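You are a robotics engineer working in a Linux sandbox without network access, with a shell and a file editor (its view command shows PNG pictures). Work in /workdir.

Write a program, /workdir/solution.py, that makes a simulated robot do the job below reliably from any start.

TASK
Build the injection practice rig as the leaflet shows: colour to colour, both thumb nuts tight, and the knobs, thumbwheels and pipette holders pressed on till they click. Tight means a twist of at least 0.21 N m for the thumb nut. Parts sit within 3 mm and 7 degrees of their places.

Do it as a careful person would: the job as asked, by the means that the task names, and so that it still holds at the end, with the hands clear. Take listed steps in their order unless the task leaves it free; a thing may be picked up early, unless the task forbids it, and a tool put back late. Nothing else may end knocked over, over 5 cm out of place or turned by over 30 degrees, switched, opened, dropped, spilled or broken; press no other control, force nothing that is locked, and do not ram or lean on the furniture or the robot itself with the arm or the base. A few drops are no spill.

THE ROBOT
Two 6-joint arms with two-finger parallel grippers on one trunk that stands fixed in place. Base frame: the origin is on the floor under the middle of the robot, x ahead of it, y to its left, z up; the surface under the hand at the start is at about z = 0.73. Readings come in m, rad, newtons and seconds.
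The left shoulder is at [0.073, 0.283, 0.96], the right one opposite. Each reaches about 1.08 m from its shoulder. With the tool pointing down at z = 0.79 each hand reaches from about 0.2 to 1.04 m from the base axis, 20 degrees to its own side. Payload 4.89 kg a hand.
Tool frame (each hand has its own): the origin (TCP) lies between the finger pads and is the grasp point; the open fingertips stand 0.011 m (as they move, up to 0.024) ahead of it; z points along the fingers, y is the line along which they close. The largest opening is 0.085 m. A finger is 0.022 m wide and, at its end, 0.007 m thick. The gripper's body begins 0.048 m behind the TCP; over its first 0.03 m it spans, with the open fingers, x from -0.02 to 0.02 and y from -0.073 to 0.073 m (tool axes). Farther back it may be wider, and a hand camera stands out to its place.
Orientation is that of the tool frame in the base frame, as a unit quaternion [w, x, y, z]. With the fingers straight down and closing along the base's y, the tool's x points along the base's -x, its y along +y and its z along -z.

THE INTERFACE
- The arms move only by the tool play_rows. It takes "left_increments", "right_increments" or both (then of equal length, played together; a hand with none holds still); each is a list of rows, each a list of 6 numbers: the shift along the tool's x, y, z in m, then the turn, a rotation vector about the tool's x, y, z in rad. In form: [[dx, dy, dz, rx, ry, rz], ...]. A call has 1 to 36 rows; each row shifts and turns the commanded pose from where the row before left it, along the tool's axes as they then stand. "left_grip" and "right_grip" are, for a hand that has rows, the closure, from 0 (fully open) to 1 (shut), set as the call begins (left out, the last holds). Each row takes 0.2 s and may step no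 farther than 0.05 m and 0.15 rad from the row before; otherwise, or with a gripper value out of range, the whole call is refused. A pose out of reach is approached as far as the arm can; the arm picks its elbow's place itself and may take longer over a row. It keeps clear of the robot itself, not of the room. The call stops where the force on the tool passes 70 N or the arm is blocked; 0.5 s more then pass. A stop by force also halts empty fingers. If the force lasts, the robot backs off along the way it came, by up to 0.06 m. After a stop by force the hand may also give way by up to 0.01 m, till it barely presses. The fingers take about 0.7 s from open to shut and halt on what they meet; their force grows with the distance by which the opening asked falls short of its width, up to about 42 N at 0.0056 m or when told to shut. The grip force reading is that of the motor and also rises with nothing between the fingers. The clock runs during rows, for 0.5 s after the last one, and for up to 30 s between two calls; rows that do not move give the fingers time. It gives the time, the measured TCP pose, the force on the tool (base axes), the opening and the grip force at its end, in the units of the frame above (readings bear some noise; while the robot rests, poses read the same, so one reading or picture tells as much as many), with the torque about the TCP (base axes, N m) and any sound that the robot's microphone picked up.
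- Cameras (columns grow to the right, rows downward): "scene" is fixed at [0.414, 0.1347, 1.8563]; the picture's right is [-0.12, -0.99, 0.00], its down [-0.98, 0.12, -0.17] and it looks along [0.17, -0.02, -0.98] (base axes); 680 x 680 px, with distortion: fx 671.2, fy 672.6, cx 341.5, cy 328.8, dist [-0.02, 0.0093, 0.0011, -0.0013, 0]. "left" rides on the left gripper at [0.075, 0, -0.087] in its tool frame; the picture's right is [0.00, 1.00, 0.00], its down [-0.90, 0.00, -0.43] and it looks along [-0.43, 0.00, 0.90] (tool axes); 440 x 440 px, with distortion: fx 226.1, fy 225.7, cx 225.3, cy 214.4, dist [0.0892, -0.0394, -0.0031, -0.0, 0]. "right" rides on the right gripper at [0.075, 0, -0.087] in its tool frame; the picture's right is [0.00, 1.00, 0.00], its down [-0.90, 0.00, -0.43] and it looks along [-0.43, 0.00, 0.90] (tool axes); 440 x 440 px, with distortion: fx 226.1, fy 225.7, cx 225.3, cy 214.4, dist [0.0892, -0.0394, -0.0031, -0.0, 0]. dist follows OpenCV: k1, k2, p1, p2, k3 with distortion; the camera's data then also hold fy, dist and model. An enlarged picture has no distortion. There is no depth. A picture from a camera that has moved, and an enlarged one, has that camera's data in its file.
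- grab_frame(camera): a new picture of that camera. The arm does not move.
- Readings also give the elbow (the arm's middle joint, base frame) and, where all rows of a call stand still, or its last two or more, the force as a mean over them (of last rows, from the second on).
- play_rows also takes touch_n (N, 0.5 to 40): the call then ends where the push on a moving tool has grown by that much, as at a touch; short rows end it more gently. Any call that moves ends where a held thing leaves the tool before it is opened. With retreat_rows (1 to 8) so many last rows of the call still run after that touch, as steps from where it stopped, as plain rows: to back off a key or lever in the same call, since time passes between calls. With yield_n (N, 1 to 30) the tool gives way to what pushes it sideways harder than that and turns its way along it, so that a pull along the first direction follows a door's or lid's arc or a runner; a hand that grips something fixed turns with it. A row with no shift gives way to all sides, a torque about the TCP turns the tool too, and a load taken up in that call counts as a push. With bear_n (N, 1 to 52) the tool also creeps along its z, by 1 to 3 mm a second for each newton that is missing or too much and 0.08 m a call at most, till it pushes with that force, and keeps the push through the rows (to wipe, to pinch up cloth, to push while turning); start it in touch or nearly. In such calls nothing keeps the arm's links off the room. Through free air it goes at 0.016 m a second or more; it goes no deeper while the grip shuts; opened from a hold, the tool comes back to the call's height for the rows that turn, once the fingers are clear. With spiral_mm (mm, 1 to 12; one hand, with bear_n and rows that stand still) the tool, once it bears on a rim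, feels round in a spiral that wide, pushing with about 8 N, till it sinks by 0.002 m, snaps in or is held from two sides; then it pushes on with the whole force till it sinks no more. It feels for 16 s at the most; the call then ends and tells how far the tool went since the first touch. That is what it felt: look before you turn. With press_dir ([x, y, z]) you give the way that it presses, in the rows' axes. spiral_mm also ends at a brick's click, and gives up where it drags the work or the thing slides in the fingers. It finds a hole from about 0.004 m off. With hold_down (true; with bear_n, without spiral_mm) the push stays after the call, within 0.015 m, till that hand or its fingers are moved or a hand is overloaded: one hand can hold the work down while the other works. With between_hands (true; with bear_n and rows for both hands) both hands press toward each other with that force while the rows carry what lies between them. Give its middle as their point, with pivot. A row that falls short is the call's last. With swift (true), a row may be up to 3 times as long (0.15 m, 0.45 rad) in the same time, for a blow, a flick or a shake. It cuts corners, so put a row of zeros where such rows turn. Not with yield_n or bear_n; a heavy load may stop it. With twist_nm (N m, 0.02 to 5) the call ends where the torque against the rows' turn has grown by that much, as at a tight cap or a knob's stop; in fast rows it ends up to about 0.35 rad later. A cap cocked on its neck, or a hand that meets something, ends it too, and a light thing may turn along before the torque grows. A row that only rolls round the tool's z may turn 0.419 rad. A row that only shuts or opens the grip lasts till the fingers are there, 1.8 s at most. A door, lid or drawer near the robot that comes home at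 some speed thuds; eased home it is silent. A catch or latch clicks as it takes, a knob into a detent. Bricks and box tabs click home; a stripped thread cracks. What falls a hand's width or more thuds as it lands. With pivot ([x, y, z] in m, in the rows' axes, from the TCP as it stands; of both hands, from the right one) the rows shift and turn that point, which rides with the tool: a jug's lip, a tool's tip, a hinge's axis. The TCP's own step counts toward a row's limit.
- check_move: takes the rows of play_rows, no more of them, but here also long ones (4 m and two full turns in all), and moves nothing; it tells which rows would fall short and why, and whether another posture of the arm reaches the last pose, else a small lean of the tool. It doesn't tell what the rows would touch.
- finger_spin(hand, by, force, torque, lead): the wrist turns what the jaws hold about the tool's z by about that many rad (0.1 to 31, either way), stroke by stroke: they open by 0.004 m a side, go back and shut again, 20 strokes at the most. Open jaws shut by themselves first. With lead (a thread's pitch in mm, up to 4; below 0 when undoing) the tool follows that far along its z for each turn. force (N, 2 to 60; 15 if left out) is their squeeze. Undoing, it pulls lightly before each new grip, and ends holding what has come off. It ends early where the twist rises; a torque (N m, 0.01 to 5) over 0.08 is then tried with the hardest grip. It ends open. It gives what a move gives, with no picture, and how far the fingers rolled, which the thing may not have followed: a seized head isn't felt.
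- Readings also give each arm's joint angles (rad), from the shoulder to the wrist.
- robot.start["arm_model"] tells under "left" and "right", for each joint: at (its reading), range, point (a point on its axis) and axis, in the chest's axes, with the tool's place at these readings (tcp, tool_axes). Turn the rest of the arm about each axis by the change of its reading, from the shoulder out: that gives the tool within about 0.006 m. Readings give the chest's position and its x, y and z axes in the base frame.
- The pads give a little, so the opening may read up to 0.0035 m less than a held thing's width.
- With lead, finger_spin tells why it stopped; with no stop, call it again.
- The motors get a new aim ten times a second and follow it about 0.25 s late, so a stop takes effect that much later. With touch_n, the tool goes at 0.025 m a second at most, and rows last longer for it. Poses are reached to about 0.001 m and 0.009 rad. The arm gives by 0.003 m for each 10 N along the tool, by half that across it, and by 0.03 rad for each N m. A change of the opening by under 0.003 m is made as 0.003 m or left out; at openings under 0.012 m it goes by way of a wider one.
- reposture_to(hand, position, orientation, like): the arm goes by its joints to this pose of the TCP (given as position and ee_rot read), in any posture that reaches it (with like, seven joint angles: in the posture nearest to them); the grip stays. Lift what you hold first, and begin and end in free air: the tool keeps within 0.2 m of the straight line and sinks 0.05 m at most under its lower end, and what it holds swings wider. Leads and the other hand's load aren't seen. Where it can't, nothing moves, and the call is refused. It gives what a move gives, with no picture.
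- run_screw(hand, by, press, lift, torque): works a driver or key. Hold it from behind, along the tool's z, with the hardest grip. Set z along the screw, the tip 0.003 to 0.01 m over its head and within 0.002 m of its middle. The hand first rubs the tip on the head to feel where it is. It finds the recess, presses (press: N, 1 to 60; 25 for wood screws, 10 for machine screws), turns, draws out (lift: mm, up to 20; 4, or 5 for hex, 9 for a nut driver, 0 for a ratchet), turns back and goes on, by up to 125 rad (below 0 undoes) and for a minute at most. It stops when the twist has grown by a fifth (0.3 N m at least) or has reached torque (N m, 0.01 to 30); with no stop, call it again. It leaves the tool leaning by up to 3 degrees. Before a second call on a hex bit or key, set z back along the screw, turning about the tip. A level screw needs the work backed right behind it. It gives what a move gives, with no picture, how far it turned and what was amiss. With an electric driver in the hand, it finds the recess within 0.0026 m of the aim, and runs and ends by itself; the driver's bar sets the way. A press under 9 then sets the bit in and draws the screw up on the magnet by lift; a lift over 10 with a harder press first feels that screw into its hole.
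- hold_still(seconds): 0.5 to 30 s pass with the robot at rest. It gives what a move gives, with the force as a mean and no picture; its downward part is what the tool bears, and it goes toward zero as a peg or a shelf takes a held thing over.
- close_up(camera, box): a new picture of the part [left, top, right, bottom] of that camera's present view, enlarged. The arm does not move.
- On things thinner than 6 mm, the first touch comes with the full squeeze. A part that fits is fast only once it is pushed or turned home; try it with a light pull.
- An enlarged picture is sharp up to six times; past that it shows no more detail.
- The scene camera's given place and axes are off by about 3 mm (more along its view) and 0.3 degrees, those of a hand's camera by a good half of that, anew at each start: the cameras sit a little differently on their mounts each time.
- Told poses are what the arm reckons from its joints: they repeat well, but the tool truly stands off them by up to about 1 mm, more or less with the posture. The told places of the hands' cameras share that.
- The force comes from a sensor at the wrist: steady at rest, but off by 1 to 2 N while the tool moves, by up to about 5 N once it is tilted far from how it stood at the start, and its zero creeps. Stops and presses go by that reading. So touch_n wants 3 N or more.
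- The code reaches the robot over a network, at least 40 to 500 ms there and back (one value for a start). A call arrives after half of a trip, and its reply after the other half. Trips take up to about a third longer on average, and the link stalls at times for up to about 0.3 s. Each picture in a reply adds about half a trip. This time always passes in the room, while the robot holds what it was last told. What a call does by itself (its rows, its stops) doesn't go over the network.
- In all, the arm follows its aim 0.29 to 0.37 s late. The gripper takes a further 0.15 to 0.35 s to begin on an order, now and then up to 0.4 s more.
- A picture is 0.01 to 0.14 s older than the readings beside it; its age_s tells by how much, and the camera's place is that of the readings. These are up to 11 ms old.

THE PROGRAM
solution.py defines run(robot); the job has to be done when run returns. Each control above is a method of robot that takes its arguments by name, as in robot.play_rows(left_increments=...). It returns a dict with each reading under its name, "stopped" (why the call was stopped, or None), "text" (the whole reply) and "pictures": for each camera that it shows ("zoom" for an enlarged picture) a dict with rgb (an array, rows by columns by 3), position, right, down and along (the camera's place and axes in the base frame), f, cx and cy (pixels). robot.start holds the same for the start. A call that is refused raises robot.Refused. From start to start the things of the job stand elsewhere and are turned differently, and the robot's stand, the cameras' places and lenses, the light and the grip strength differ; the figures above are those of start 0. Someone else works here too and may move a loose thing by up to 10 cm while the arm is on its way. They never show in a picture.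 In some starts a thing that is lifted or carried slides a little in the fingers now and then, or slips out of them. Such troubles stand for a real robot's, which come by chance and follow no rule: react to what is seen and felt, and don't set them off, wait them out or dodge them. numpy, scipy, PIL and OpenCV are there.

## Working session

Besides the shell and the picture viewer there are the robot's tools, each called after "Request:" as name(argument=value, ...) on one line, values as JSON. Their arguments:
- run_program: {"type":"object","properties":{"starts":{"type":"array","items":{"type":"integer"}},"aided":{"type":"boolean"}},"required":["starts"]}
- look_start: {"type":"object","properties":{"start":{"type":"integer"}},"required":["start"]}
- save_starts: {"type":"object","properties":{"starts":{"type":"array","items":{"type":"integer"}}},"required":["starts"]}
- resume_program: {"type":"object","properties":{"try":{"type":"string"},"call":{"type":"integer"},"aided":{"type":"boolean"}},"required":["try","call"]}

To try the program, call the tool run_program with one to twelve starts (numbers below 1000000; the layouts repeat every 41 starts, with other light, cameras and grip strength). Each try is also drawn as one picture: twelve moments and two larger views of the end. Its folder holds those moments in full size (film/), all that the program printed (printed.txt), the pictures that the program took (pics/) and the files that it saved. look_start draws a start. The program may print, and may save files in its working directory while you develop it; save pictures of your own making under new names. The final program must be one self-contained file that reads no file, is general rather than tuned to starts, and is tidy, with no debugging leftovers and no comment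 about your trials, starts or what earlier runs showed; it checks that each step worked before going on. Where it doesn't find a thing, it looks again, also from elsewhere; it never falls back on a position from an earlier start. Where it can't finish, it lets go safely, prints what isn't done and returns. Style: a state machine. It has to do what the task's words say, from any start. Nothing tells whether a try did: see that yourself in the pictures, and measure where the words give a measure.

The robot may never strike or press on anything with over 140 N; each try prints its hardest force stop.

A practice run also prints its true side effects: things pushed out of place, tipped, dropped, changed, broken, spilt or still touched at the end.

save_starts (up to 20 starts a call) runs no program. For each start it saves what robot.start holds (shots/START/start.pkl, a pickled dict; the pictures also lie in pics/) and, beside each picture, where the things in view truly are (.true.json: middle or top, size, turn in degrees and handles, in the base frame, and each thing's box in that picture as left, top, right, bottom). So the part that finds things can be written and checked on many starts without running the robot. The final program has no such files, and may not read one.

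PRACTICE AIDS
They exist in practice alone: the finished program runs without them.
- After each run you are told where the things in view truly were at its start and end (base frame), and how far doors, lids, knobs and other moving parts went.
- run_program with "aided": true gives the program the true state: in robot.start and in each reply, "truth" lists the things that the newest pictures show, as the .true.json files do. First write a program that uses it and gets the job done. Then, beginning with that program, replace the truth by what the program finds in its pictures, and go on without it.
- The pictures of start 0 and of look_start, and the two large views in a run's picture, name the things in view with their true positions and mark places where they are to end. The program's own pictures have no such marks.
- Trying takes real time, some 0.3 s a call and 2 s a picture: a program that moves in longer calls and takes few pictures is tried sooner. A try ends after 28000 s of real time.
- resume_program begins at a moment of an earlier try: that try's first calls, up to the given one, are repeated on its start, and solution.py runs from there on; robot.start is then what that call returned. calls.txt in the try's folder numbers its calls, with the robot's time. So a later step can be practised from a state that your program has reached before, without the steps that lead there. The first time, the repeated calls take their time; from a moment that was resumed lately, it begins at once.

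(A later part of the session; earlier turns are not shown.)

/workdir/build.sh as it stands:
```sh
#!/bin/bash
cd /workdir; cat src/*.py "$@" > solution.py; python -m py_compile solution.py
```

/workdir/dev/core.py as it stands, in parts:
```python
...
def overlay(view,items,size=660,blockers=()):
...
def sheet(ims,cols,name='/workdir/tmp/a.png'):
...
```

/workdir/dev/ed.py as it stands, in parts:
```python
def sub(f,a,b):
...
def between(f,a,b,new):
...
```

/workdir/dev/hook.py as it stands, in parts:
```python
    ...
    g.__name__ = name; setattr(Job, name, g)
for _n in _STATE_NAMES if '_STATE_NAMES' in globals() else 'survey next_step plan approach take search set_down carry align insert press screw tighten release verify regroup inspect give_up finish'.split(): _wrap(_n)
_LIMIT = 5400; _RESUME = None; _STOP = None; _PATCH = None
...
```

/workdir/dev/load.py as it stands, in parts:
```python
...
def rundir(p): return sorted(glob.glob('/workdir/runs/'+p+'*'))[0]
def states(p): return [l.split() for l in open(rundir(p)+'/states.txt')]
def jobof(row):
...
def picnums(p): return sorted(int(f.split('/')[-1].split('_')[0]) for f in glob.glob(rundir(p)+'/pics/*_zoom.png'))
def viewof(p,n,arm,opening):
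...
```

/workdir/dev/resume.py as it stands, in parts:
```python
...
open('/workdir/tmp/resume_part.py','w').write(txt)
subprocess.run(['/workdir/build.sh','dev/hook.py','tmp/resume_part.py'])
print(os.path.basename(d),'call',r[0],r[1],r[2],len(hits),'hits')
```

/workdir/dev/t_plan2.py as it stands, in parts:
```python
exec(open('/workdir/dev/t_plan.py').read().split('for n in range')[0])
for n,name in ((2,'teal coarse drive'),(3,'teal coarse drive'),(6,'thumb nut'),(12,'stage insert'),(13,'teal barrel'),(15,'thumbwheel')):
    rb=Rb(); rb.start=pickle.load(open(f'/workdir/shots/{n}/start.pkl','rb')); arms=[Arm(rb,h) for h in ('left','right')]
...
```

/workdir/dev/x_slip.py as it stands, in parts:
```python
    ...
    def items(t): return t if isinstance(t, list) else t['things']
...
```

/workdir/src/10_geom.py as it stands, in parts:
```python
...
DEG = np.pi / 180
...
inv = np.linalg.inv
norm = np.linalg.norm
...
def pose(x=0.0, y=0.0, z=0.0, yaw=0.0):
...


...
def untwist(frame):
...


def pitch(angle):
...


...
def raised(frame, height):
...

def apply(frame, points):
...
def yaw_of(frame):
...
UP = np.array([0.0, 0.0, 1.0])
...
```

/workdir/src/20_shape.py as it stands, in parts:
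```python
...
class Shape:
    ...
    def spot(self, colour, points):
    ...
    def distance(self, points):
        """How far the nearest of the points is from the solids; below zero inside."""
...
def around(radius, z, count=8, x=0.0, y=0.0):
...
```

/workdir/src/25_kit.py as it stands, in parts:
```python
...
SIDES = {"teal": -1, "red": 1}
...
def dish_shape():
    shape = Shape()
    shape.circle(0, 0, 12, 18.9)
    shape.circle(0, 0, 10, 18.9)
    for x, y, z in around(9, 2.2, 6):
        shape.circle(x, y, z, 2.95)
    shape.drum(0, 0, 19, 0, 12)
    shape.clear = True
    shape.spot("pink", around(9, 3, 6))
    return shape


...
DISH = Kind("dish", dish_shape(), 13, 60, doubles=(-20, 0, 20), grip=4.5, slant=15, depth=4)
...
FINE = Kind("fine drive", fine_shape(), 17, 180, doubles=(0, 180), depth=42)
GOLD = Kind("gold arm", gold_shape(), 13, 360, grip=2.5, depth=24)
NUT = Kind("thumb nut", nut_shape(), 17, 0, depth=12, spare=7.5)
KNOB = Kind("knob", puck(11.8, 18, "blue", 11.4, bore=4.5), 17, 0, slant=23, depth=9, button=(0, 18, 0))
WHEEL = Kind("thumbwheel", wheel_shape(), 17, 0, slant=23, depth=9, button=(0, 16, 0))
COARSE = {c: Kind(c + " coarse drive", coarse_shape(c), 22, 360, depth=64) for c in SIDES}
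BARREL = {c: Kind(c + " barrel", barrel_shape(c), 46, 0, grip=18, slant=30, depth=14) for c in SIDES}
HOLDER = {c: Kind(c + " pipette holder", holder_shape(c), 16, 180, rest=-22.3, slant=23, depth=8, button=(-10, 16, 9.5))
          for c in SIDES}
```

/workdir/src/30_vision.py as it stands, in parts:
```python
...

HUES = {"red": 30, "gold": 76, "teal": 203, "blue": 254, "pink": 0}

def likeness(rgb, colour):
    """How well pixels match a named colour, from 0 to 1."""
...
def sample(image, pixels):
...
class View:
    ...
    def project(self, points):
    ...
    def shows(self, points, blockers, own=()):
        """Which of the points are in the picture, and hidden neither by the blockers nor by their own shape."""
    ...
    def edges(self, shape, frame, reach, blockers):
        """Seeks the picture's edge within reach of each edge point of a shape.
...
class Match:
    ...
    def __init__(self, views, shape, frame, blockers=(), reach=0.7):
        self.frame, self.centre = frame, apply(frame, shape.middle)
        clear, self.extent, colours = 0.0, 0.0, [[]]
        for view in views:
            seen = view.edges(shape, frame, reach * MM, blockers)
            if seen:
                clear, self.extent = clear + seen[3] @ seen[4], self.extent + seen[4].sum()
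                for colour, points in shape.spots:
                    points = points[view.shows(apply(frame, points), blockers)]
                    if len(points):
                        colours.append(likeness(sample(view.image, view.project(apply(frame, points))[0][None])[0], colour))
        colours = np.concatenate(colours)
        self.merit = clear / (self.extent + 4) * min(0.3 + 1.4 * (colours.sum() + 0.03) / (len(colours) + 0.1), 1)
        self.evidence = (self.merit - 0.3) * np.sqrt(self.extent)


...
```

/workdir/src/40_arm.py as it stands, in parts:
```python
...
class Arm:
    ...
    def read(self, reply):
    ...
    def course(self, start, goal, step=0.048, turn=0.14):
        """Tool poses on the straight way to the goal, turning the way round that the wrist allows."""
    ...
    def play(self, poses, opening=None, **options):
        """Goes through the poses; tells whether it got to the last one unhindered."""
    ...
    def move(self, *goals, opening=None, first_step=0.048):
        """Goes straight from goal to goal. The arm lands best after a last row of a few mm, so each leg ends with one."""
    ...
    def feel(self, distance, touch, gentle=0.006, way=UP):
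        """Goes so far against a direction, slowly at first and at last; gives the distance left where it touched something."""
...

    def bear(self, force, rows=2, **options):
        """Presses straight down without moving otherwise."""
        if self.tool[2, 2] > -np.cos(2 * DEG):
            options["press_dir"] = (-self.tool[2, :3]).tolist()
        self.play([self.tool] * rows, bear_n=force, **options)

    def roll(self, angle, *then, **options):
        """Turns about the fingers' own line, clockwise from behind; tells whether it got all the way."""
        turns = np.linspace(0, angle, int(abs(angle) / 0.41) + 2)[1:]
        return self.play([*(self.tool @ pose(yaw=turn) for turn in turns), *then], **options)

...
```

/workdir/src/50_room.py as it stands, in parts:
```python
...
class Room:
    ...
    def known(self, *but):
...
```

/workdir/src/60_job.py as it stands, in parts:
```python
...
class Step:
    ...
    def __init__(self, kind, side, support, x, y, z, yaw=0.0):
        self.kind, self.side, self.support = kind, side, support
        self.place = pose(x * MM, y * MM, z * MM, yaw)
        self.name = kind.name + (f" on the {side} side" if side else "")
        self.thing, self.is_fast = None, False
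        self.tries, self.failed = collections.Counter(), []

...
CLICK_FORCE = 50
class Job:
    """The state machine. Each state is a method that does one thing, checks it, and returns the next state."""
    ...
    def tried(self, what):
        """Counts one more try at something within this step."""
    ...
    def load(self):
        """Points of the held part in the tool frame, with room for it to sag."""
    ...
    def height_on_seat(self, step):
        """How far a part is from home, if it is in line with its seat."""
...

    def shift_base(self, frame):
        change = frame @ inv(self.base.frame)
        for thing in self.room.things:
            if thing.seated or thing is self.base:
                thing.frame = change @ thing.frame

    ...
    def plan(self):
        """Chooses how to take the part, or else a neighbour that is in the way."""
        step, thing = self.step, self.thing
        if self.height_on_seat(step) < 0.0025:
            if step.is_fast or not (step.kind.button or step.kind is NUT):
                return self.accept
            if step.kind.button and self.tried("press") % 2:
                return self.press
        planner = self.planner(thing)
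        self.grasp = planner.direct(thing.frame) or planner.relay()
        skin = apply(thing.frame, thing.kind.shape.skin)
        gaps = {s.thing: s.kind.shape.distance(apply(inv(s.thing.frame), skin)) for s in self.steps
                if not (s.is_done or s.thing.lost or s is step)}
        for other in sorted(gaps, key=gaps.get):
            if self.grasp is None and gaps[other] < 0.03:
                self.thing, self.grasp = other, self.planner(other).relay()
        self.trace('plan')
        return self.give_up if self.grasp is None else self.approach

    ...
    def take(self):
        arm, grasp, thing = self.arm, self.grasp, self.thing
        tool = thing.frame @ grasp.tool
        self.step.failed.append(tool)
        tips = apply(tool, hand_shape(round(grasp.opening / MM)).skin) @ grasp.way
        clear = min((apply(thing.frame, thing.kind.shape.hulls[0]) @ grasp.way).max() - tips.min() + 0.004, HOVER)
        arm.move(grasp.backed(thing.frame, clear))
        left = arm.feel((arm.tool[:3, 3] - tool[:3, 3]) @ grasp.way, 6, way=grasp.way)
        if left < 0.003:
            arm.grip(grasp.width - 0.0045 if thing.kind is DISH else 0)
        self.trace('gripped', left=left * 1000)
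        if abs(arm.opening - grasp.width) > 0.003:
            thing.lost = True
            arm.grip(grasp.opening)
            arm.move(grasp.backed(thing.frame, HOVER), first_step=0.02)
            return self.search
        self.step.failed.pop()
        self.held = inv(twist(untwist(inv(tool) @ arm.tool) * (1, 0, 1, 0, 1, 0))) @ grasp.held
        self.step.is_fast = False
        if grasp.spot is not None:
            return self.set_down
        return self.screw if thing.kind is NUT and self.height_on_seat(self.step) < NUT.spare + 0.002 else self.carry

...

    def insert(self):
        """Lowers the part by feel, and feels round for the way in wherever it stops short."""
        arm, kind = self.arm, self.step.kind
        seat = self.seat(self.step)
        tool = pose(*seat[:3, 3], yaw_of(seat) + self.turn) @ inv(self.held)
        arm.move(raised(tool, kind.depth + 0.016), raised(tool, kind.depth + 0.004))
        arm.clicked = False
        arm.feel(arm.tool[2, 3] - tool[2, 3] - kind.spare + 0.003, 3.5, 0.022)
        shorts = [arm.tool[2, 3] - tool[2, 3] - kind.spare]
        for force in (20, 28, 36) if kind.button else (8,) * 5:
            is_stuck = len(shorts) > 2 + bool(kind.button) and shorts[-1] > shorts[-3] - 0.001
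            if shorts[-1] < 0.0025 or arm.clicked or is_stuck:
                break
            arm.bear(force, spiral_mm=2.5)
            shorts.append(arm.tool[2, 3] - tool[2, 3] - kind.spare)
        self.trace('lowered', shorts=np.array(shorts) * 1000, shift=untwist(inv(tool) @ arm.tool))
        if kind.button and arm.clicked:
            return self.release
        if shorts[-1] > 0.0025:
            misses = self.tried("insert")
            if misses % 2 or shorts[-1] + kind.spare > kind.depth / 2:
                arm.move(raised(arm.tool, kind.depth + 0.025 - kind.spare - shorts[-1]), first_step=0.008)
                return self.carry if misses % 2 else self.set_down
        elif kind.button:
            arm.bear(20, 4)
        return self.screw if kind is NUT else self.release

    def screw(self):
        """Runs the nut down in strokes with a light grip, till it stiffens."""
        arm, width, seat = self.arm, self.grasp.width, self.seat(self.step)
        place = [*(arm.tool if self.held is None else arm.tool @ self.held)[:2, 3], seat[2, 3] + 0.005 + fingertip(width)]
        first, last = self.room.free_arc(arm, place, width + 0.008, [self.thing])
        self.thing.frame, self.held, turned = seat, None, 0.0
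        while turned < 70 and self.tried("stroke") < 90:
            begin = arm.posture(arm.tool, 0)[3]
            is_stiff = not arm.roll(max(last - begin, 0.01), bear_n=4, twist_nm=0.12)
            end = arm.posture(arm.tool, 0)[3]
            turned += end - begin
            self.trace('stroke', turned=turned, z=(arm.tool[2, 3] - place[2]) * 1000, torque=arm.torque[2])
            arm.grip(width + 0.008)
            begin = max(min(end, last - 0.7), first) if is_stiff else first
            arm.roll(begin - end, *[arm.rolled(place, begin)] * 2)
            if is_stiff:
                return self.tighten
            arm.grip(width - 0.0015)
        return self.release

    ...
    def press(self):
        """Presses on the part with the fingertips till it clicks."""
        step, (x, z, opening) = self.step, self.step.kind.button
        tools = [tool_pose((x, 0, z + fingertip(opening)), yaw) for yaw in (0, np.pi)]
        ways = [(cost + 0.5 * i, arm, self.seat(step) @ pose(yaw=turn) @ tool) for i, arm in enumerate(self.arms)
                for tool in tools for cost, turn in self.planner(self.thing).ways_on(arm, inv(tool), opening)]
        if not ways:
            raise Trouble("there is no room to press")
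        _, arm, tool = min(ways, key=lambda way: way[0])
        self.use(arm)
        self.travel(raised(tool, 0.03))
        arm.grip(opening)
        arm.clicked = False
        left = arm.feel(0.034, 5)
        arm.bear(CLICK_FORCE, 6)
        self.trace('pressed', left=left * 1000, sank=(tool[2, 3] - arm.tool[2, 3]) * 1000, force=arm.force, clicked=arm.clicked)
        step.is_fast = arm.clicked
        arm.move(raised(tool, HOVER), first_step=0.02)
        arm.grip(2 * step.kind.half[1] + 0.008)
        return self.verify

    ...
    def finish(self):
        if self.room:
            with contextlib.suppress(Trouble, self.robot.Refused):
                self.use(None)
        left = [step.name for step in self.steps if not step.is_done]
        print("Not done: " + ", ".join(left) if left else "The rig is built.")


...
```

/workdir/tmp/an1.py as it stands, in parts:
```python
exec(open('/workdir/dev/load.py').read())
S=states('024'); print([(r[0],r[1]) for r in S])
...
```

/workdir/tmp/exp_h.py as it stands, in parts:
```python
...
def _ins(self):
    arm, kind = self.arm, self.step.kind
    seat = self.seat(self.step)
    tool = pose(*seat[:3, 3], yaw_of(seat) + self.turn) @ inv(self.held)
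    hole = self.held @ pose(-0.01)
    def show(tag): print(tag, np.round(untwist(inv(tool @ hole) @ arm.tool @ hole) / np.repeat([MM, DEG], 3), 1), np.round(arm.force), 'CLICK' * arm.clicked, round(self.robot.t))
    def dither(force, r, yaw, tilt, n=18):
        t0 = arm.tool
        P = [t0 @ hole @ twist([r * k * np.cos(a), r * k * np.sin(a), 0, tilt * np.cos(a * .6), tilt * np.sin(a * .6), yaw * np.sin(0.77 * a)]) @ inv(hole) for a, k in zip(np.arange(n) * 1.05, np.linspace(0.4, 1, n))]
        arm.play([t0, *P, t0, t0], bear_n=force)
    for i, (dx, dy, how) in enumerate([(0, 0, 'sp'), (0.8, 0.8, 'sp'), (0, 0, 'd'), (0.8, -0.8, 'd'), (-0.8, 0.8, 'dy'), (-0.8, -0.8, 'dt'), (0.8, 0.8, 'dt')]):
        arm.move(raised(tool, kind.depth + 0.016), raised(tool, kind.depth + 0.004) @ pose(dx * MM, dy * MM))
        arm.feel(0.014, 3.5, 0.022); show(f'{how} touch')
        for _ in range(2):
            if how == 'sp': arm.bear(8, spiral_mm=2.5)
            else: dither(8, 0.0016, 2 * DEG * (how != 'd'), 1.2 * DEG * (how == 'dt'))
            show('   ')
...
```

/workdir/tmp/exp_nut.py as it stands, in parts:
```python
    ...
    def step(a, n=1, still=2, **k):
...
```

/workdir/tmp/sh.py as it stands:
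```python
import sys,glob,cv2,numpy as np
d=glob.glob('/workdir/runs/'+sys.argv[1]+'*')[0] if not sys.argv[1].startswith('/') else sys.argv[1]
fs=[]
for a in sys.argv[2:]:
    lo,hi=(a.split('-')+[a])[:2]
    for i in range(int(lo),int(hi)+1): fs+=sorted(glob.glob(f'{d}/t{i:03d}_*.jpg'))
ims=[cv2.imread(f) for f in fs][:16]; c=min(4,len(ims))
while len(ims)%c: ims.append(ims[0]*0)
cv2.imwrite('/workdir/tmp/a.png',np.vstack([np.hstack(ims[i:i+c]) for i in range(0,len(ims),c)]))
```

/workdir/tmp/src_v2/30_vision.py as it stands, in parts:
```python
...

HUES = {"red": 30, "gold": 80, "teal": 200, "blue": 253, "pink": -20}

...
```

Request:
resume_program(try="022_start3", call=352, aided=true)

```text
start 3: the program ran to its end; ended at 797 s after 12 calls; force stops 0; side effects: icsi holder1 is still touched; picture: runs/026_start3/film.png
truly, at the start (base frame, m): injection rig base middle [0.748, 0.143, 0.776], turned -91.0 degrees; riser block middle [0.724, 0.38, 0.737], turned -168.0 degrees; teal coarse drive middle [1.055, 0.401, 0.745], turned 66.0 degrees; fine drive middle [0.823, 0.362, 0.739], turned 69.0 degrees; gold holder arm middle [0.582, 0.305, 0.74], turned -52.0 degrees; teal injector barrel middle [0.859, 0.443, 0.757], turned 53.0 degrees; riser block middle [0.622, 0.104, 0.737], turned -102.0 degrees; red coarse drive middle [0.686, -0.088, 0.745], turned -12.0 degrees; fine drive middle [0.879, -0.159, 0.739], turned -85.0 degrees; gold holder arm middle [0.72, -0.197, 0.74], turned -85.0 degrees; red injector barrel middle [0.759, -0.05, 0.757], turned 74.0 degrees; round stage insert middle [0.763, 0.488, 0.737], turned -30.0 degrees; practice dish middle [0.807, -0.112, 0.736], turned -58.0 degrees; thumb nut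 middle [0.608, 0.173, 0.738], turned -174.0 degrees; blue drive knob middle [0.671, 0.523, 0.739], turned -157.0 degrees; black injector thumbwheel middle [0.842, 0.516, 0.738], turned 167.0 degrees
truly, at the end (base frame, m): injection rig base middle [0.748, 0.144, 0.776], turned -91.0 degrees; riser block middle [0.78, 0.273, 0.753], turned -91.0 degrees; teal coarse drive middle [0.762, 0.275, 0.775], turned -91.0 degrees; fine drive middle [0.78, 0.273, 0.791], turned -91.0 degrees; gold holder arm middle [0.78, 0.263, 0.81], turned -91.0 degrees; teal injector barrel middle [0.859, 0.443, 0.757], turned 53.0 degrees; red coarse drive middle [0.759, 0.012, 0.775], turned -91.0 degrees; fine drive middle [0.775, 0.013, 0.791], turned 89.0 degrees; gold holder arm middle [0.776, 0.024, 0.81], turned 89.0 degrees; red injector barrel middle [0.759, -0.05, 0.757], turned 74.0 degrees; round stage insert middle [0.778, 0.143, 0.756], turned -108.0 degrees; practice dish middle [0.779, 0.143, 0.765], turned -81.0 degrees; thumb nut middle [0.78, 0.283, 0.82], turned 176.0 degrees; blue drive knob middle [0.744, 0.284, 0.791], turned 21.0 degrees; black injector thumbwheel middle [0.842, 0.516, 0.738], turned 167.0 degrees; teal pipette holder middle [0.778, 0.2, 0.815], turned -92.0 degrees
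sp touch [ 0.1  0.8  8.4  0.3 -0.2 -0. ] [ 1. -1.  0.] CLICK 785
    [-0.5 -0.5  6.9  1.1 -0.3 -0. ] [ 1. -0. -0.] CLICK 790
    [-0.3  0.4  6.4  0.3 -0.4 -0. ] [-0.  0.  0.] CLICK 796
```

```bash
cd /workdir; cut -c1-150 runs/026_start3/trace.txt | grep -v " base merit"
```

```text
    1 plan teal pipette holder left w18 o32 ang [-91.  -4.] tcp [-10.   0.  27.]
    2 approach merit 0.90/121
    3 gripped 18.0 left=0.48
    4 in hand merit 0.83/106 shift [0.0 0.2 -0.0 0.2 0.1 -0.2]
    6 support merit 0.92/108 shift [0.5 0.0 0.0 0.0 -0.0 -0.6]
```

```bash
cd /workdir && sed -i 's/^    hole = self.held @ pose(-0.01)/    hole = self.held @ pose(-0.01); arm.clicked = False/; s/\[(0, 0, .sp.), (0.8, 0.8, .sp.), /[/' tmp/exp_h.py && python dev/resume.py 022_start3 plan teal_pipette tmp/exp_h.py
```

```text
022_start3 call 352 plan teal_pipette_holder_on_the_teal_side 10 hits
```

Request:
resume_program(try="022_start3", call=352, aided=true)

```text
start 3: the program ran to its end; ended at 863 s after 38 calls; force stops 0; side effects: icsi holder1 is still touched; picture: runs/027_start3/film.png
truly, at the start (base frame, m): injection rig base middle [0.748, 0.143, 0.776], turned -91.0 degrees; riser block middle [0.724, 0.38, 0.737], turned -168.0 degrees; teal coarse drive middle [1.055, 0.401, 0.745], turned 66.0 degrees; fine drive middle [0.823, 0.362, 0.739], turned 69.0 degrees; gold holder arm middle [0.582, 0.305, 0.74], turned -52.0 degrees; teal injector barrel middle [0.859, 0.443, 0.757], turned 53.0 degrees; riser block middle [0.622, 0.104, 0.737], turned -102.0 degrees; red coarse drive middle [0.686, -0.088, 0.745], turned -12.0 degrees; fine drive middle [0.879, -0.159, 0.739], turned -85.0 degrees; gold holder arm middle [0.72, -0.197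, 0.74], turned -85.0 degrees; red injector barrel middle [0.759, -0.05, 0.757], turned 74.0 degrees; round stage insert middle [0.763, 0.488, 0.737], turned -30.0 degrees; practice dish middle [0.807, -0.112, 0.736], turned -58.0 degrees; thumb nut middle [0.608, 0.173, 0.738], turned -174.0 degrees; blue drive knob middle [0.671, 0.523, 0.739], turned -157.0 degrees; black injector thumbwheel middle [0.842, 0.516, 0.738], turned 167.0 degrees
truly, at the end (base frame, m): injection rig base middle [0.748, 0.144, 0.776], turned -91.0 degrees; riser block middle [0.78, 0.273, 0.753], turned -91.0 degrees; teal coarse drive middle [0.762, 0.275, 0.775], turned -91.0 degrees; fine drive middle [0.78, 0.273, 0.791], turned -91.0 degrees; gold holder arm middle [0.78, 0.263, 0.81], turned -91.0 degrees; teal injector barrel middle [0.859, 0.443, 0.757], turned 53.0 degrees; red coarse drive middle [0.759, 0.012, 0.775], turned -91.0 degrees; fine drive middle [0.775, 0.013, 0.791], turned 89.0 degrees; gold holder arm middle [0.776, 0.024, 0.81], turned 89.0 degrees; red injector barrel middle [0.759, -0.05, 0.757], turned 74.0 degrees; round stage insert middle [0.778, 0.143, 0.756], turned -108.0 degrees; practice dish middle [0.779, 0.143, 0.765], turned -81.0 degrees; thumb nut middle [0.78, 0.283, 0.82], turned 176.0 degrees; blue drive knob middle [0.744, 0.284, 0.791], turned 21.0 degrees; black injector thumbwheel middle [0.842, 0.516, 0.738], turned 167.0 degrees; teal pipette holder middle [0.778, 0.2, 0.829], turned -91.0 degrees
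d touch [ 0.1  0.8  8.3  0.1 -0.1 -0.2] [ 1. -0.  1.]  785
    [-0.1  0.1  7.1  0.1 -0.1 -0.2] [-1.  0.  8.]  790
    [-0.1  0.1  7.   0.1 -0.1 -0.2] [-1. -0.  8.]  794
d touch [ 1.7  1.1  9.1  0.1 -0.1  0.2] [0. 0. 1.]  801
    [ 1.6  1.2  9.1  0.1 -0.1  0.2] [-2.  1.  8.]  806
    [ 1.7  1.1  9.1  0.1 -0.1  0.2] [-2.  0.  8.]  811
dy touch [-0.6 -0.1  8.4  0.1 -0.1  0.2] [0. 0. 0.]  817
    [-0.6  0.1  7.3 -0.1 -0.1  0.2] [-2.  1.  8.]  822
    [-0.6  0.2  7.2 -0.1  0.3 -0.1] [-1.  0.  7.]  827
dt touch [-0.2  0.9  8.3  0.1 -0.1 -0.1] [1. 0. 1.]  834
    [-0.2  0.3  7.4 -0.1  0.2  0.2] [-4.  1.  8.]  839
    [-0.3  0.3  7.1 -0.1  0.2  0.1] [-4.  2.  8.]  844
dt touch [ 0.7 -0.5  8.5  0.   0.2  0. ] [ 1. -0.  0.]  850
    [ 0.  -0.2  7.2  0.3  0.1  0.2] [-0.  2.  8.]  855
    [-0.1 -0.1  7.1  0.4 -0.1  0.4] [-0.  1.  8.]  860
```

```bash
cd /workdir && python tmp/sh.py 025_start3 8 25 32 42 52 64 && grep -n "dish" -A8 runs/018_start3/trace.txt | grep verify | head -2; grep -h -A8 "== .* dish" runs/01[67]*/trace.txt | grep verify
```

```text
grep: runs/01[67]*/trace.txt: No such file or directory
```

View /workdir/tmp/a.png

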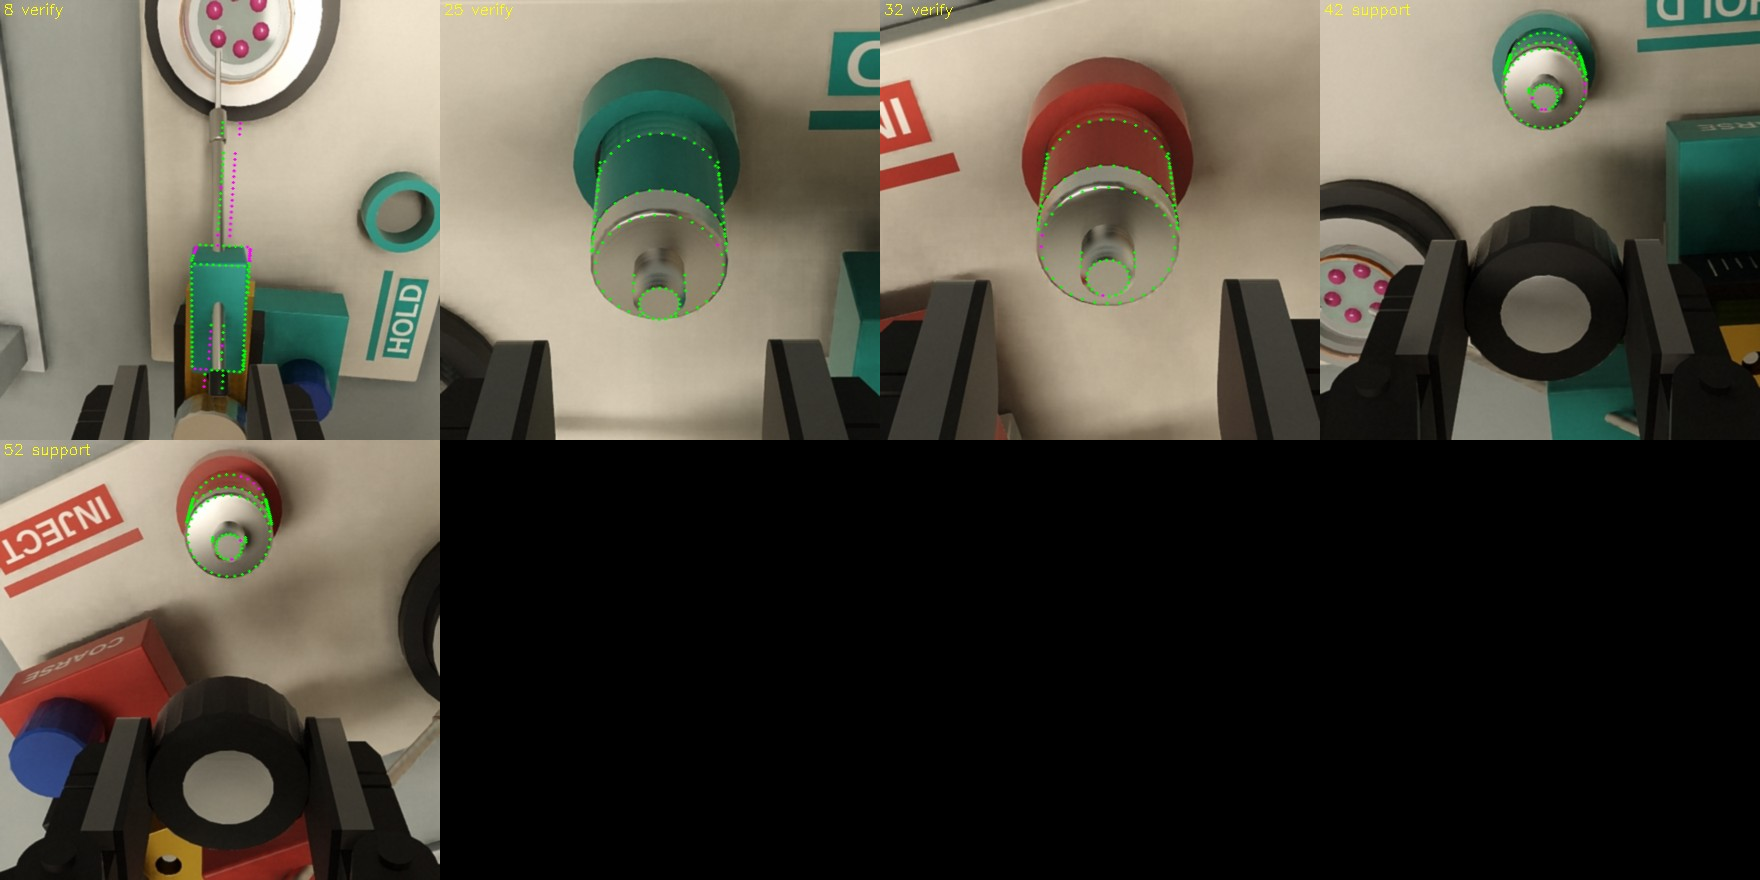

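```bash
cd /workdir && cat > tmp/an2.py <<'EOF'
exec(open('/workdir/dev/load.py').read())
def hue(rgb):
    r,g,b=rgb.T; v=rgb.max(1); a,bb=(r-g)/(v+10),((r+g)/2-b)/(v+10)
    return np.degrees(np.arctan2(bb,a))%360,np.hypot(a,bb),v
ims=[]
for run in ('018','019','025'):
    S=states(run); N=picnums(run)
    for r,r2 in zip(S,S[1:]):
        if r[1]!='verify': continue
        j=jobof(r2); n=int(r[0])+1
        if n not in N: continue
        v=viewof(run,n,j.arm,j.arm.opening); k=j.thing.kind; f=j.thing.frame
        if k.name not in ('dish','teal barrel','teal coarse drive','red barrel','teal pipette holder','gold arm'): continue
        kn=j.room.known(j.thing); seen=v.edges(k.shape,f,0.0007,kn)
        for c,p in k.shape.spots:
            p=apply(f,p); p=p[v.shows(p,kn)]; rgb=sample(v.image,v.project(p)[0][None])[0]
            h,s,val=hue(rgb); print(k.name,'edge %.2f'%(seen[3]@seen[4]/(seen[4].sum()+4)),'like %.2f'%likeness(rgb,c).mean(),np.round(h[:12]),np.round(np.median(s),2))
        if k is DISH: ims.append(overlay(v,[(k.shape,f)],800,kn)); ims.append(overlay(v,[],800))
sheet(ims[:2],2)
EOF
python tmp/an2.py
```

```text
gold arm edge 0.39 like 0.00 [ 76.  74. 112.  38.  97.  29.] 0.08Traceback (most recent call last):
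  File "/workdir/tmp/an2.py", line 19, in <module>
    sheet(ims[:2],2)
    ~~~~~^^^^^^^^^^^
  File "<string>", line 16, in sheet
    return _nx.concatenate(arrs, 0, dtype=dtype, casting=casting)
           ~~~~~~~~~~~~~~~^^^^^^^^^^^^^^^^^^^^^^^^^^^^^^^^^^^^^^^
ValueError: need at least one array to concatenate
```

View /workdir/tmp/a.png

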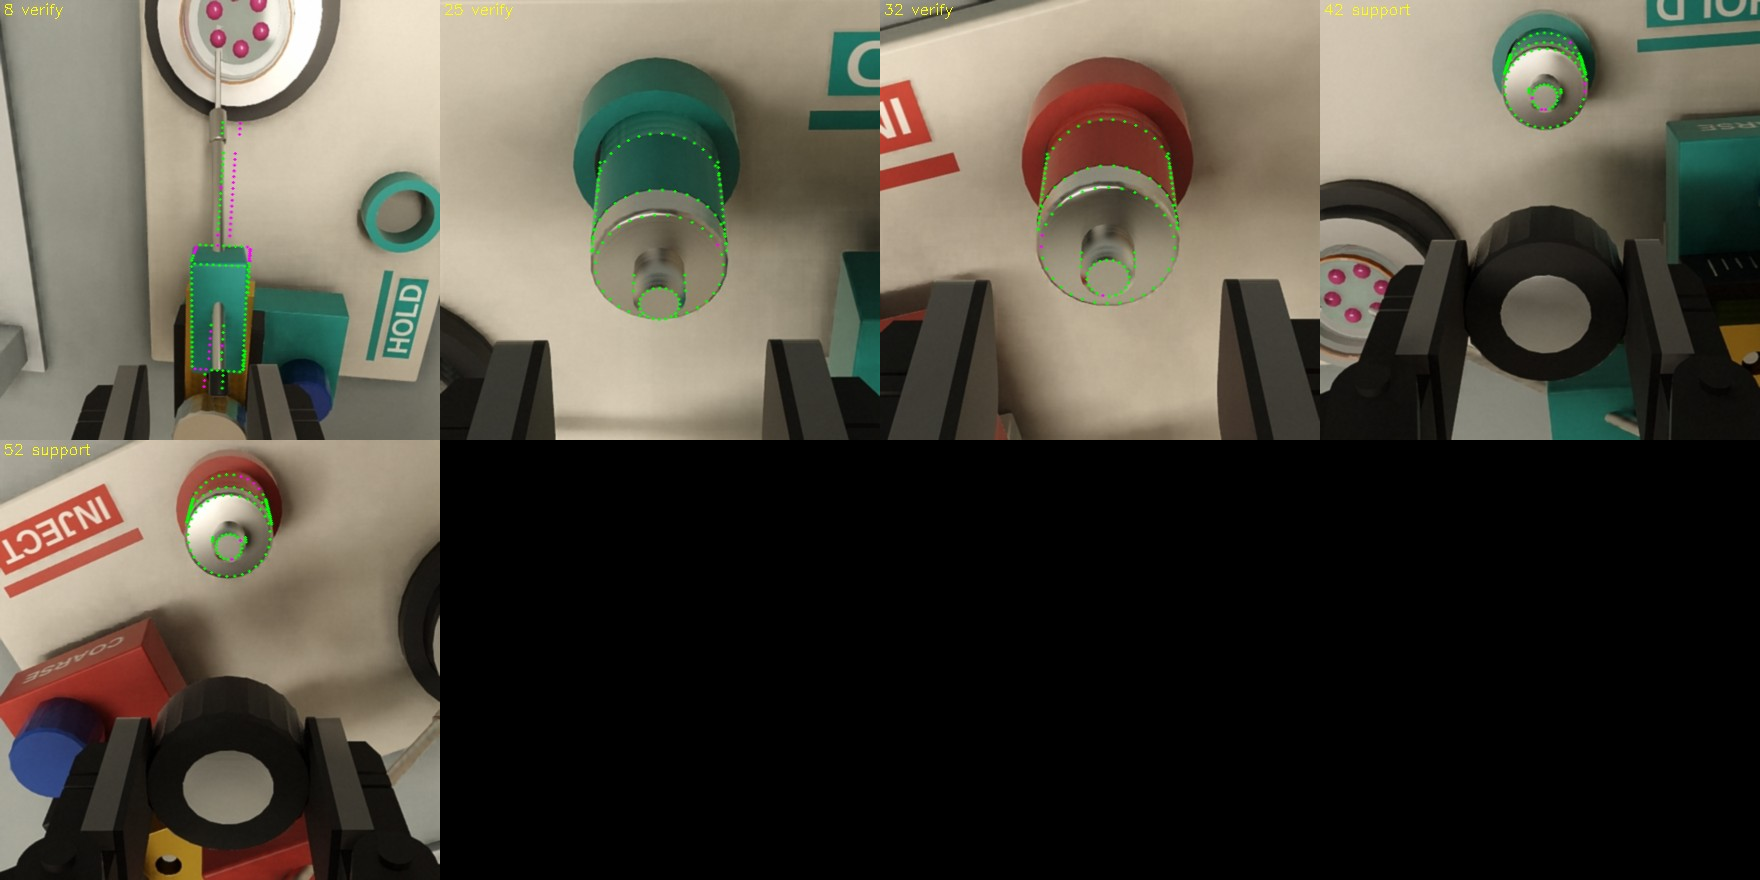

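```bash
cd /workdir && cat >> dev/load.py <<'EOF'
@functools.lru_cache(None)
def _cams(p): return {n: np.array(json.load(open(glob.glob(rundir(p)+f'/pics/*{n:03d}_zoom.json')[0]))['position']) for n in picnums(p)}
def pics_at(p,arm): return [n for n,c in _cams(p).items() if norm(c-(arm.tool@arm.mount)[:3,3])<0.0007]
EOF
python - <<'EOF'
s=open('/workdir/tmp/an2.py').read()
s=s.replace("n=int(r[0])+1\n        if n not in N: continue","ns=pics_at(run,j.arm)\n        if not ns: continue\n        n=ns[0]")
open('/workdir/tmp/an2.py','w').write(s)
EOF
python tmp/an2.py
```

```text
Traceback (most recent call last):
  File "/workdir/tmp/an2.py", line 17, in <module>
    p=apply(f,p); p=p[v.shows(p,kn)]; rgb=sample(v.image,v.project(p)[0][None])[0]
                                          ~~~~~~^^^^^^^^^^^^^^^^^^^^^^^^^^^^^^^
  File "/workdir/src/30_vision.py", line 29, in sample
    return cv2.remap(image, pixels[..., 0], pixels[..., 1], cv2.INTER_LINEAR, borderMode=cv2.BORDER_REPLICATE)
           ~~~~~~~~~^^^^^^^^^^^^^^^^^^^^^^^^^^^^^^^^^^^^^^^^^^^^^^^^^^^^^^^^^^^^^^^^^^^^^^^^^^^^^^^^^^^^^^^^^^
cv2.error: OpenCV(4.12.0) /io/opencv/modules/imgproc/src/imgwarp.cpp:1703: error: (-215:Assertion failed) !_map1.empty() in function 'remap'
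```

View /workdir/tmp/a.png

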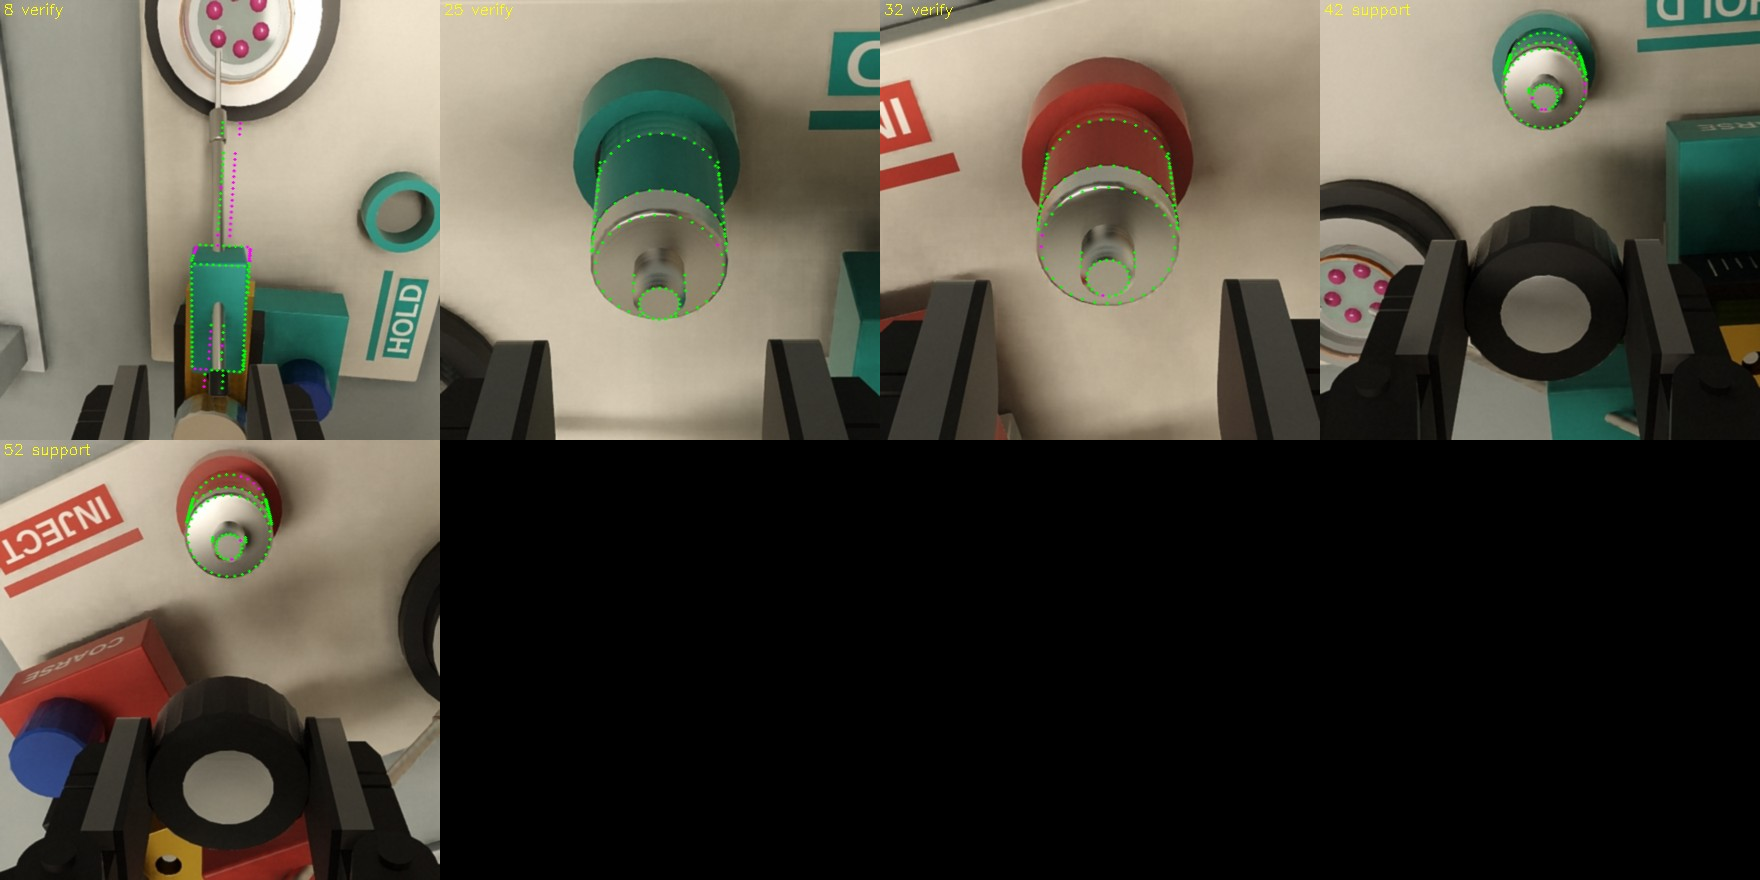

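```bash
cd /workdir && ls runs/018_start3/pics | wc -l; ls runs/019_start3/pics | wc -l;  ls runs/025_start3/pics | wc -l; python - <<'EOF'
s=open('/workdir/tmp/an2.py').read()
s=s.replace("p=p[v.shows(p,kn)]; rgb","p=p[v.shows(p,kn)]\n            if not len(p): print(k.name,'no spots',ns, 'edge %.2f'%(seen[3]@seen[4]/(seen[4].sum()+4))); continue\n            rgb")
open('/workdir/tmp/an2.py','w').write(s)
EOF
python tmp/an2.py; cat src/20_shape.py | sed -n 60,107p
```

```text
362
82
66
dish no spots [100] edge 0.86
teal coarse drive edge 0.93 like 1.00 [195. 189. 198. 192. 197. 196.] 0.59
gold arm edge 0.94 like 1.00 [74. 74. 74. 77. 70. 70.] 0.56
gold arm edge 0.93 like 1.00 [64. 65. 66. 66. 74. 73.] 0.7
teal pipette holder edge 0.64 like 1.00 [194. 193. 197. 196. 198. 195.] 0.63
teal pipette holder edge 0.86 like 1.00 [191. 192. 190. 191. 195. 195.] 0.41
teal barrel edge 0.86 like 0.33 [171. 172.  69.  70.  63.  69. 166. 164. 184. 192. 193. 191.] 0.23
red barrel edge 0.84 like 0.55 [55. 71. 86. 67. 67. 39. 38. 34. 33. 33. 36. 41.] 0.41
    def drum(self, x, y, radius, z0, z1, slant=0.0):
        self.solid(True, (x, y, (z0 + z1) / 2), (radius, radius, (z1 - z0) / 2), slant, 4 * self.step)

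    def spot(self, colour, points):
        self.spots.append((colour, np.array(points, float) * MM))

    def outline(self, eye):
        """Edge points and their tangents, as seen from a place in the shape's own frame."""
        points, tangents = [self.points], [self.tangents]
        for axis, way, radius in self.rods:
            out = eye - axis[0]
            out = out - way * (out @ way)
            near = min(radius / max(norm(out), 1e-6), 1.0)
            out /= max(norm(out), 1e-6)
            for side in (1, -1):
                points.append(axis + radius * (near * out + side * np.sqrt(1 - near ** 2) * np.cross(way, out)))
                tangents.append(np.tile(way, (len(axis), 1)))
        return np.vstack(points), np.vstack(tangents)

    def hides(self, eye, points, grow):
        """Which of the points lie behind one of the solids, these grown by so much."""
        hidden = np.zeros(len(points), bool)
        for is_round, inward, half in () if self.clear else self.solids:
            start, ray, half = apply(inward, eye), (points - eye) @ inward[:3, :3].T + 1e-12, half + grow
            a, b = (-half - start) / ray, (half - start) / ray
            enter, leave = np.maximum(np.minimum(a, b).max(1), 0), np.minimum(np.maximum(a, b).min(1), 1)
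            if is_round:
                square = (ray[:, :2] ** 2).sum(1)
                middle = -ray[:, :2] @ start[:2] / square
                chord = np.sqrt(np.maximum(middle ** 2 - (start[:2] @ start[:2] - half[0] ** 2) / square, 0))
                enter, leave = np.maximum(enter, middle - chord), np.minimum(leave, middle + chord)
            hidden |= enter < leave
        return hidden

    def distance(self, points):
        """How far the nearest of the points is from the solids; below zero inside."""
        least = 1.0
        for is_round, inward, half in self.solids:
            local = np.abs(apply(inward, points))
            if is_round:
                local[:, 0], local[:, 1] = np.hypot(local[:, 0], local[:, 1]), 0
            out = local - half
            least = min(least, (norm(np.maximum(out, 0), axis=1) + np.minimum(out.max(1), 0)).min())
        return least


def around(radius, z, count=8, x=0.0, y=0.0):
    return [(x + radius * np.cos(a), y + radius * np.sin(a), z) for a in np.arange(count) * 2 * np.pi / count]
```

```bash
cd /workdir && python - <<'EOF'
exec(open('dev/ed.py').read())
sub('src/25_kit.py','shape.spot("pink", around(9, 3, 6))','shape.spot("pink", around(9, 4.2, 6))')
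sub('src/30_vision.py','''                    points = points[view.shows(apply(frame, points), blockers)]
''','''                    own = [(shape, frame)] if shape.distance(points[:1]) > 0 else []
                    points = points[view.shows(apply(frame, points), blockers, own)]
''')
sub('src/30_vision.py','"teal": 203','"teal": 200')
sub('src/25_kit.py','slant=23, depth=9, button=(0, 18, 0)','slant=23, depth=9, spare=1.5, button=(0, 18, 0)')
sub('src/25_kit.py','slant=23, depth=9, button=(0, 16, 0)','slant=23, depth=9, spare=1.5, button=(0, 16, 0)')
sub('src/25_kit.py','slant=23, depth=8, button=(-10, 16, 9.5))\n          for c in SIDES}','slant=23, depth=8, spare=6.5,\n                  button=(-10, 16, 9.5)) for c in SIDES}')
between('src/60_job.py','    def insert(self):','    def screw(self):','''    def insert(self):
        """Lowers the part by feel, and feels round for the way in wherever it stops short."""
        arm, kind, home = self.arm, self.step.kind, self.home()
        arm.move(raised(home, kind.depth + 0.016), raised(home, kind.depth + 0.004))
        arm.clicked = False
        arm.feel(self.short() + 0.003, 3.5, 0.022)
        shorts = [self.short()]
        while shorts[-1] > 0.002 and len(shorts) < 6 and (len(shorts) < 3 or shorts[-1] < shorts[-3] - 0.001):
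            arm.bear(8, spiral_mm=2.5)
            shorts.append(self.short())
        self.trace('lowered', shorts=np.array(shorts) * 1000, shift=untwist(inv(home) @ arm.tool))
        if kind.button and shorts[-1] < 0.004:
            return self.push
        if shorts[-1] > 0.002:
            return self.back_out
        return self.screw if kind is NUT else self.release

    def push(self):
        """Pushes the held part straight down; where it neither clicks nor sinks, feels for the way in and pushes harder."""
        arm, bore = self.arm, apply(self.held, (self.step.kind.button[0], 0, 0))
        for force in (26, 31, 36):
            straight = pose(*(apply(arm.tool, bore) - apply(self.home(), bore))) @ self.home()
            arm.bear(force, arm.course(arm.tool, straight, turn=0.03) + [straight] * 5)
            self.trace('pushed', short=self.short() * 1000, force=arm.force, shift=untwist(inv(self.home()) @ arm.tool))
            if arm.clicked or self.short() + self.step.kind.spare < 0.0035:
                return self.release
            arm.bear(8, spiral_mm=2.5)
        return self.back_out

    def back_out(self):
        """Draws the part off its seat for another go. Where it sticks, or was well on twice, lets go to see how it settles."""
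        kind, misses = self.step.kind, self.tried("insert")
        left = self.short() + kind.spare
        if misses % 2 == 0 and left < kind.depth / 2:
            return self.release
        if self.arm.feel(max(kind.depth - left, 0) + 0.008, 7, 0, -UP) > 0.005:
            return self.release
        return self.carry if misses % 2 else self.set_down

''')
sub('src/60_job.py','''    def shift_base(self, frame):''','''    def home(self):
        """The tool's pose that puts the held part on its seat."""
        seat = self.seat(self.step)
        return pose(*seat[:3, 3], yaw_of(seat) + self.turn) @ inv(self.held)

    def short(self):
        """How far the held part has yet to be lowered."""
        return (self.arm.tool @ self.held - self.seat(self.step))[2, 3] - self.step.kind.spare

    def shift_base(self, frame):''')
sub('src/60_job.py','''        if self.height_on_seat(step) < 0.0025:
            if step.is_fast or not (step.kind.button or step.kind is NUT):
                return self.accept
            if step.kind.button and self.tried("press") % 2:
                return self.press
''','''        height = self.height_on_seat(step)
        if height < 0.0025 and (step.is_fast or step.tries["press"] > 1 or not step.needs_fastening):
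            return self.accept
        if step.kind.button and height < step.kind.spare + 0.002 and self.tried("press") < 3:
            return self.press
''')
sub('src/60_job.py','''        self.step.is_fast = False
''','''        self.step.is_fast, self.step.tries["press"] = False, 0
''')
sub('src/60_job.py','''        self.thing, self.is_fast = None, False
''','''        self.needs_fastening = kind is NUT or bool(kind.button)
        self.thing, self.is_fast = None, False
''')
sub('src/60_job.py','''        print("Not done: " + ", ".join(left) if left else "The rig is built.")''','''        left += [step.name + " (pressed, but no click)" for step in self.steps if step.is_done and step.needs_fastening and not step.is_fast]
        print("Not done: " + ", ".join(left) if left else "The rig is built.")''')
sub('src/60_job.py','arm.bear(CLICK_FORCE, 6)','arm.bear(CLICK_FORCE, [arm.tool] * 6)')
between('src/40_arm.py','    def bear(self','    def roll(self','''    def bear(self, force, poses=None, **options):
        """Presses straight down, standing still or going through the poses."""
        if self.tool[2, 2] > -np.cos(2 * DEG):
            options["press_dir"] = (-self.tool[2, :3]).tolist()
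        self.play(poses or [self.tool] * 2, bear_n=force, **options)

''')
sub('dev/hook.py','insert press','insert push back_out press')
EOF
cat > tmp/exp_h.py <<'EOF'
_LIMIT = 900; _STOP = 'barrel'
def _PATCH(job):
    for t in job.room.things[2:4]:
        t.frame = pose(*t.frame[:2, 3], 0.7883, yaw_of(t.frame)) @ pitch(4 * DEG)
_rel = Job.release
def _r(self):
    if 'red' in self.step.name and self.arm.clicked:
        z = self.arm.tool[2, 3]
        for i in range(7):
            self.arm.play([raised(self.arm.tool, 0.003)] * 3)
            print(round((self.arm.tool[2, 3] - z) * 1000, 1), self.arm.force, self.arm.torque)
            if self.arm.tool[2, 3] - z > 0.005: break
        self.arm.feel(0.012, 4)
    return _rel(self)
Job.release = _r
EOF
python dev/resume.py 022_start3 plan teal_pipette tmp/exp_h.py
```

```text
022_start3 call 352 plan teal_pipette_holder_on_the_teal_side 10 hits
```

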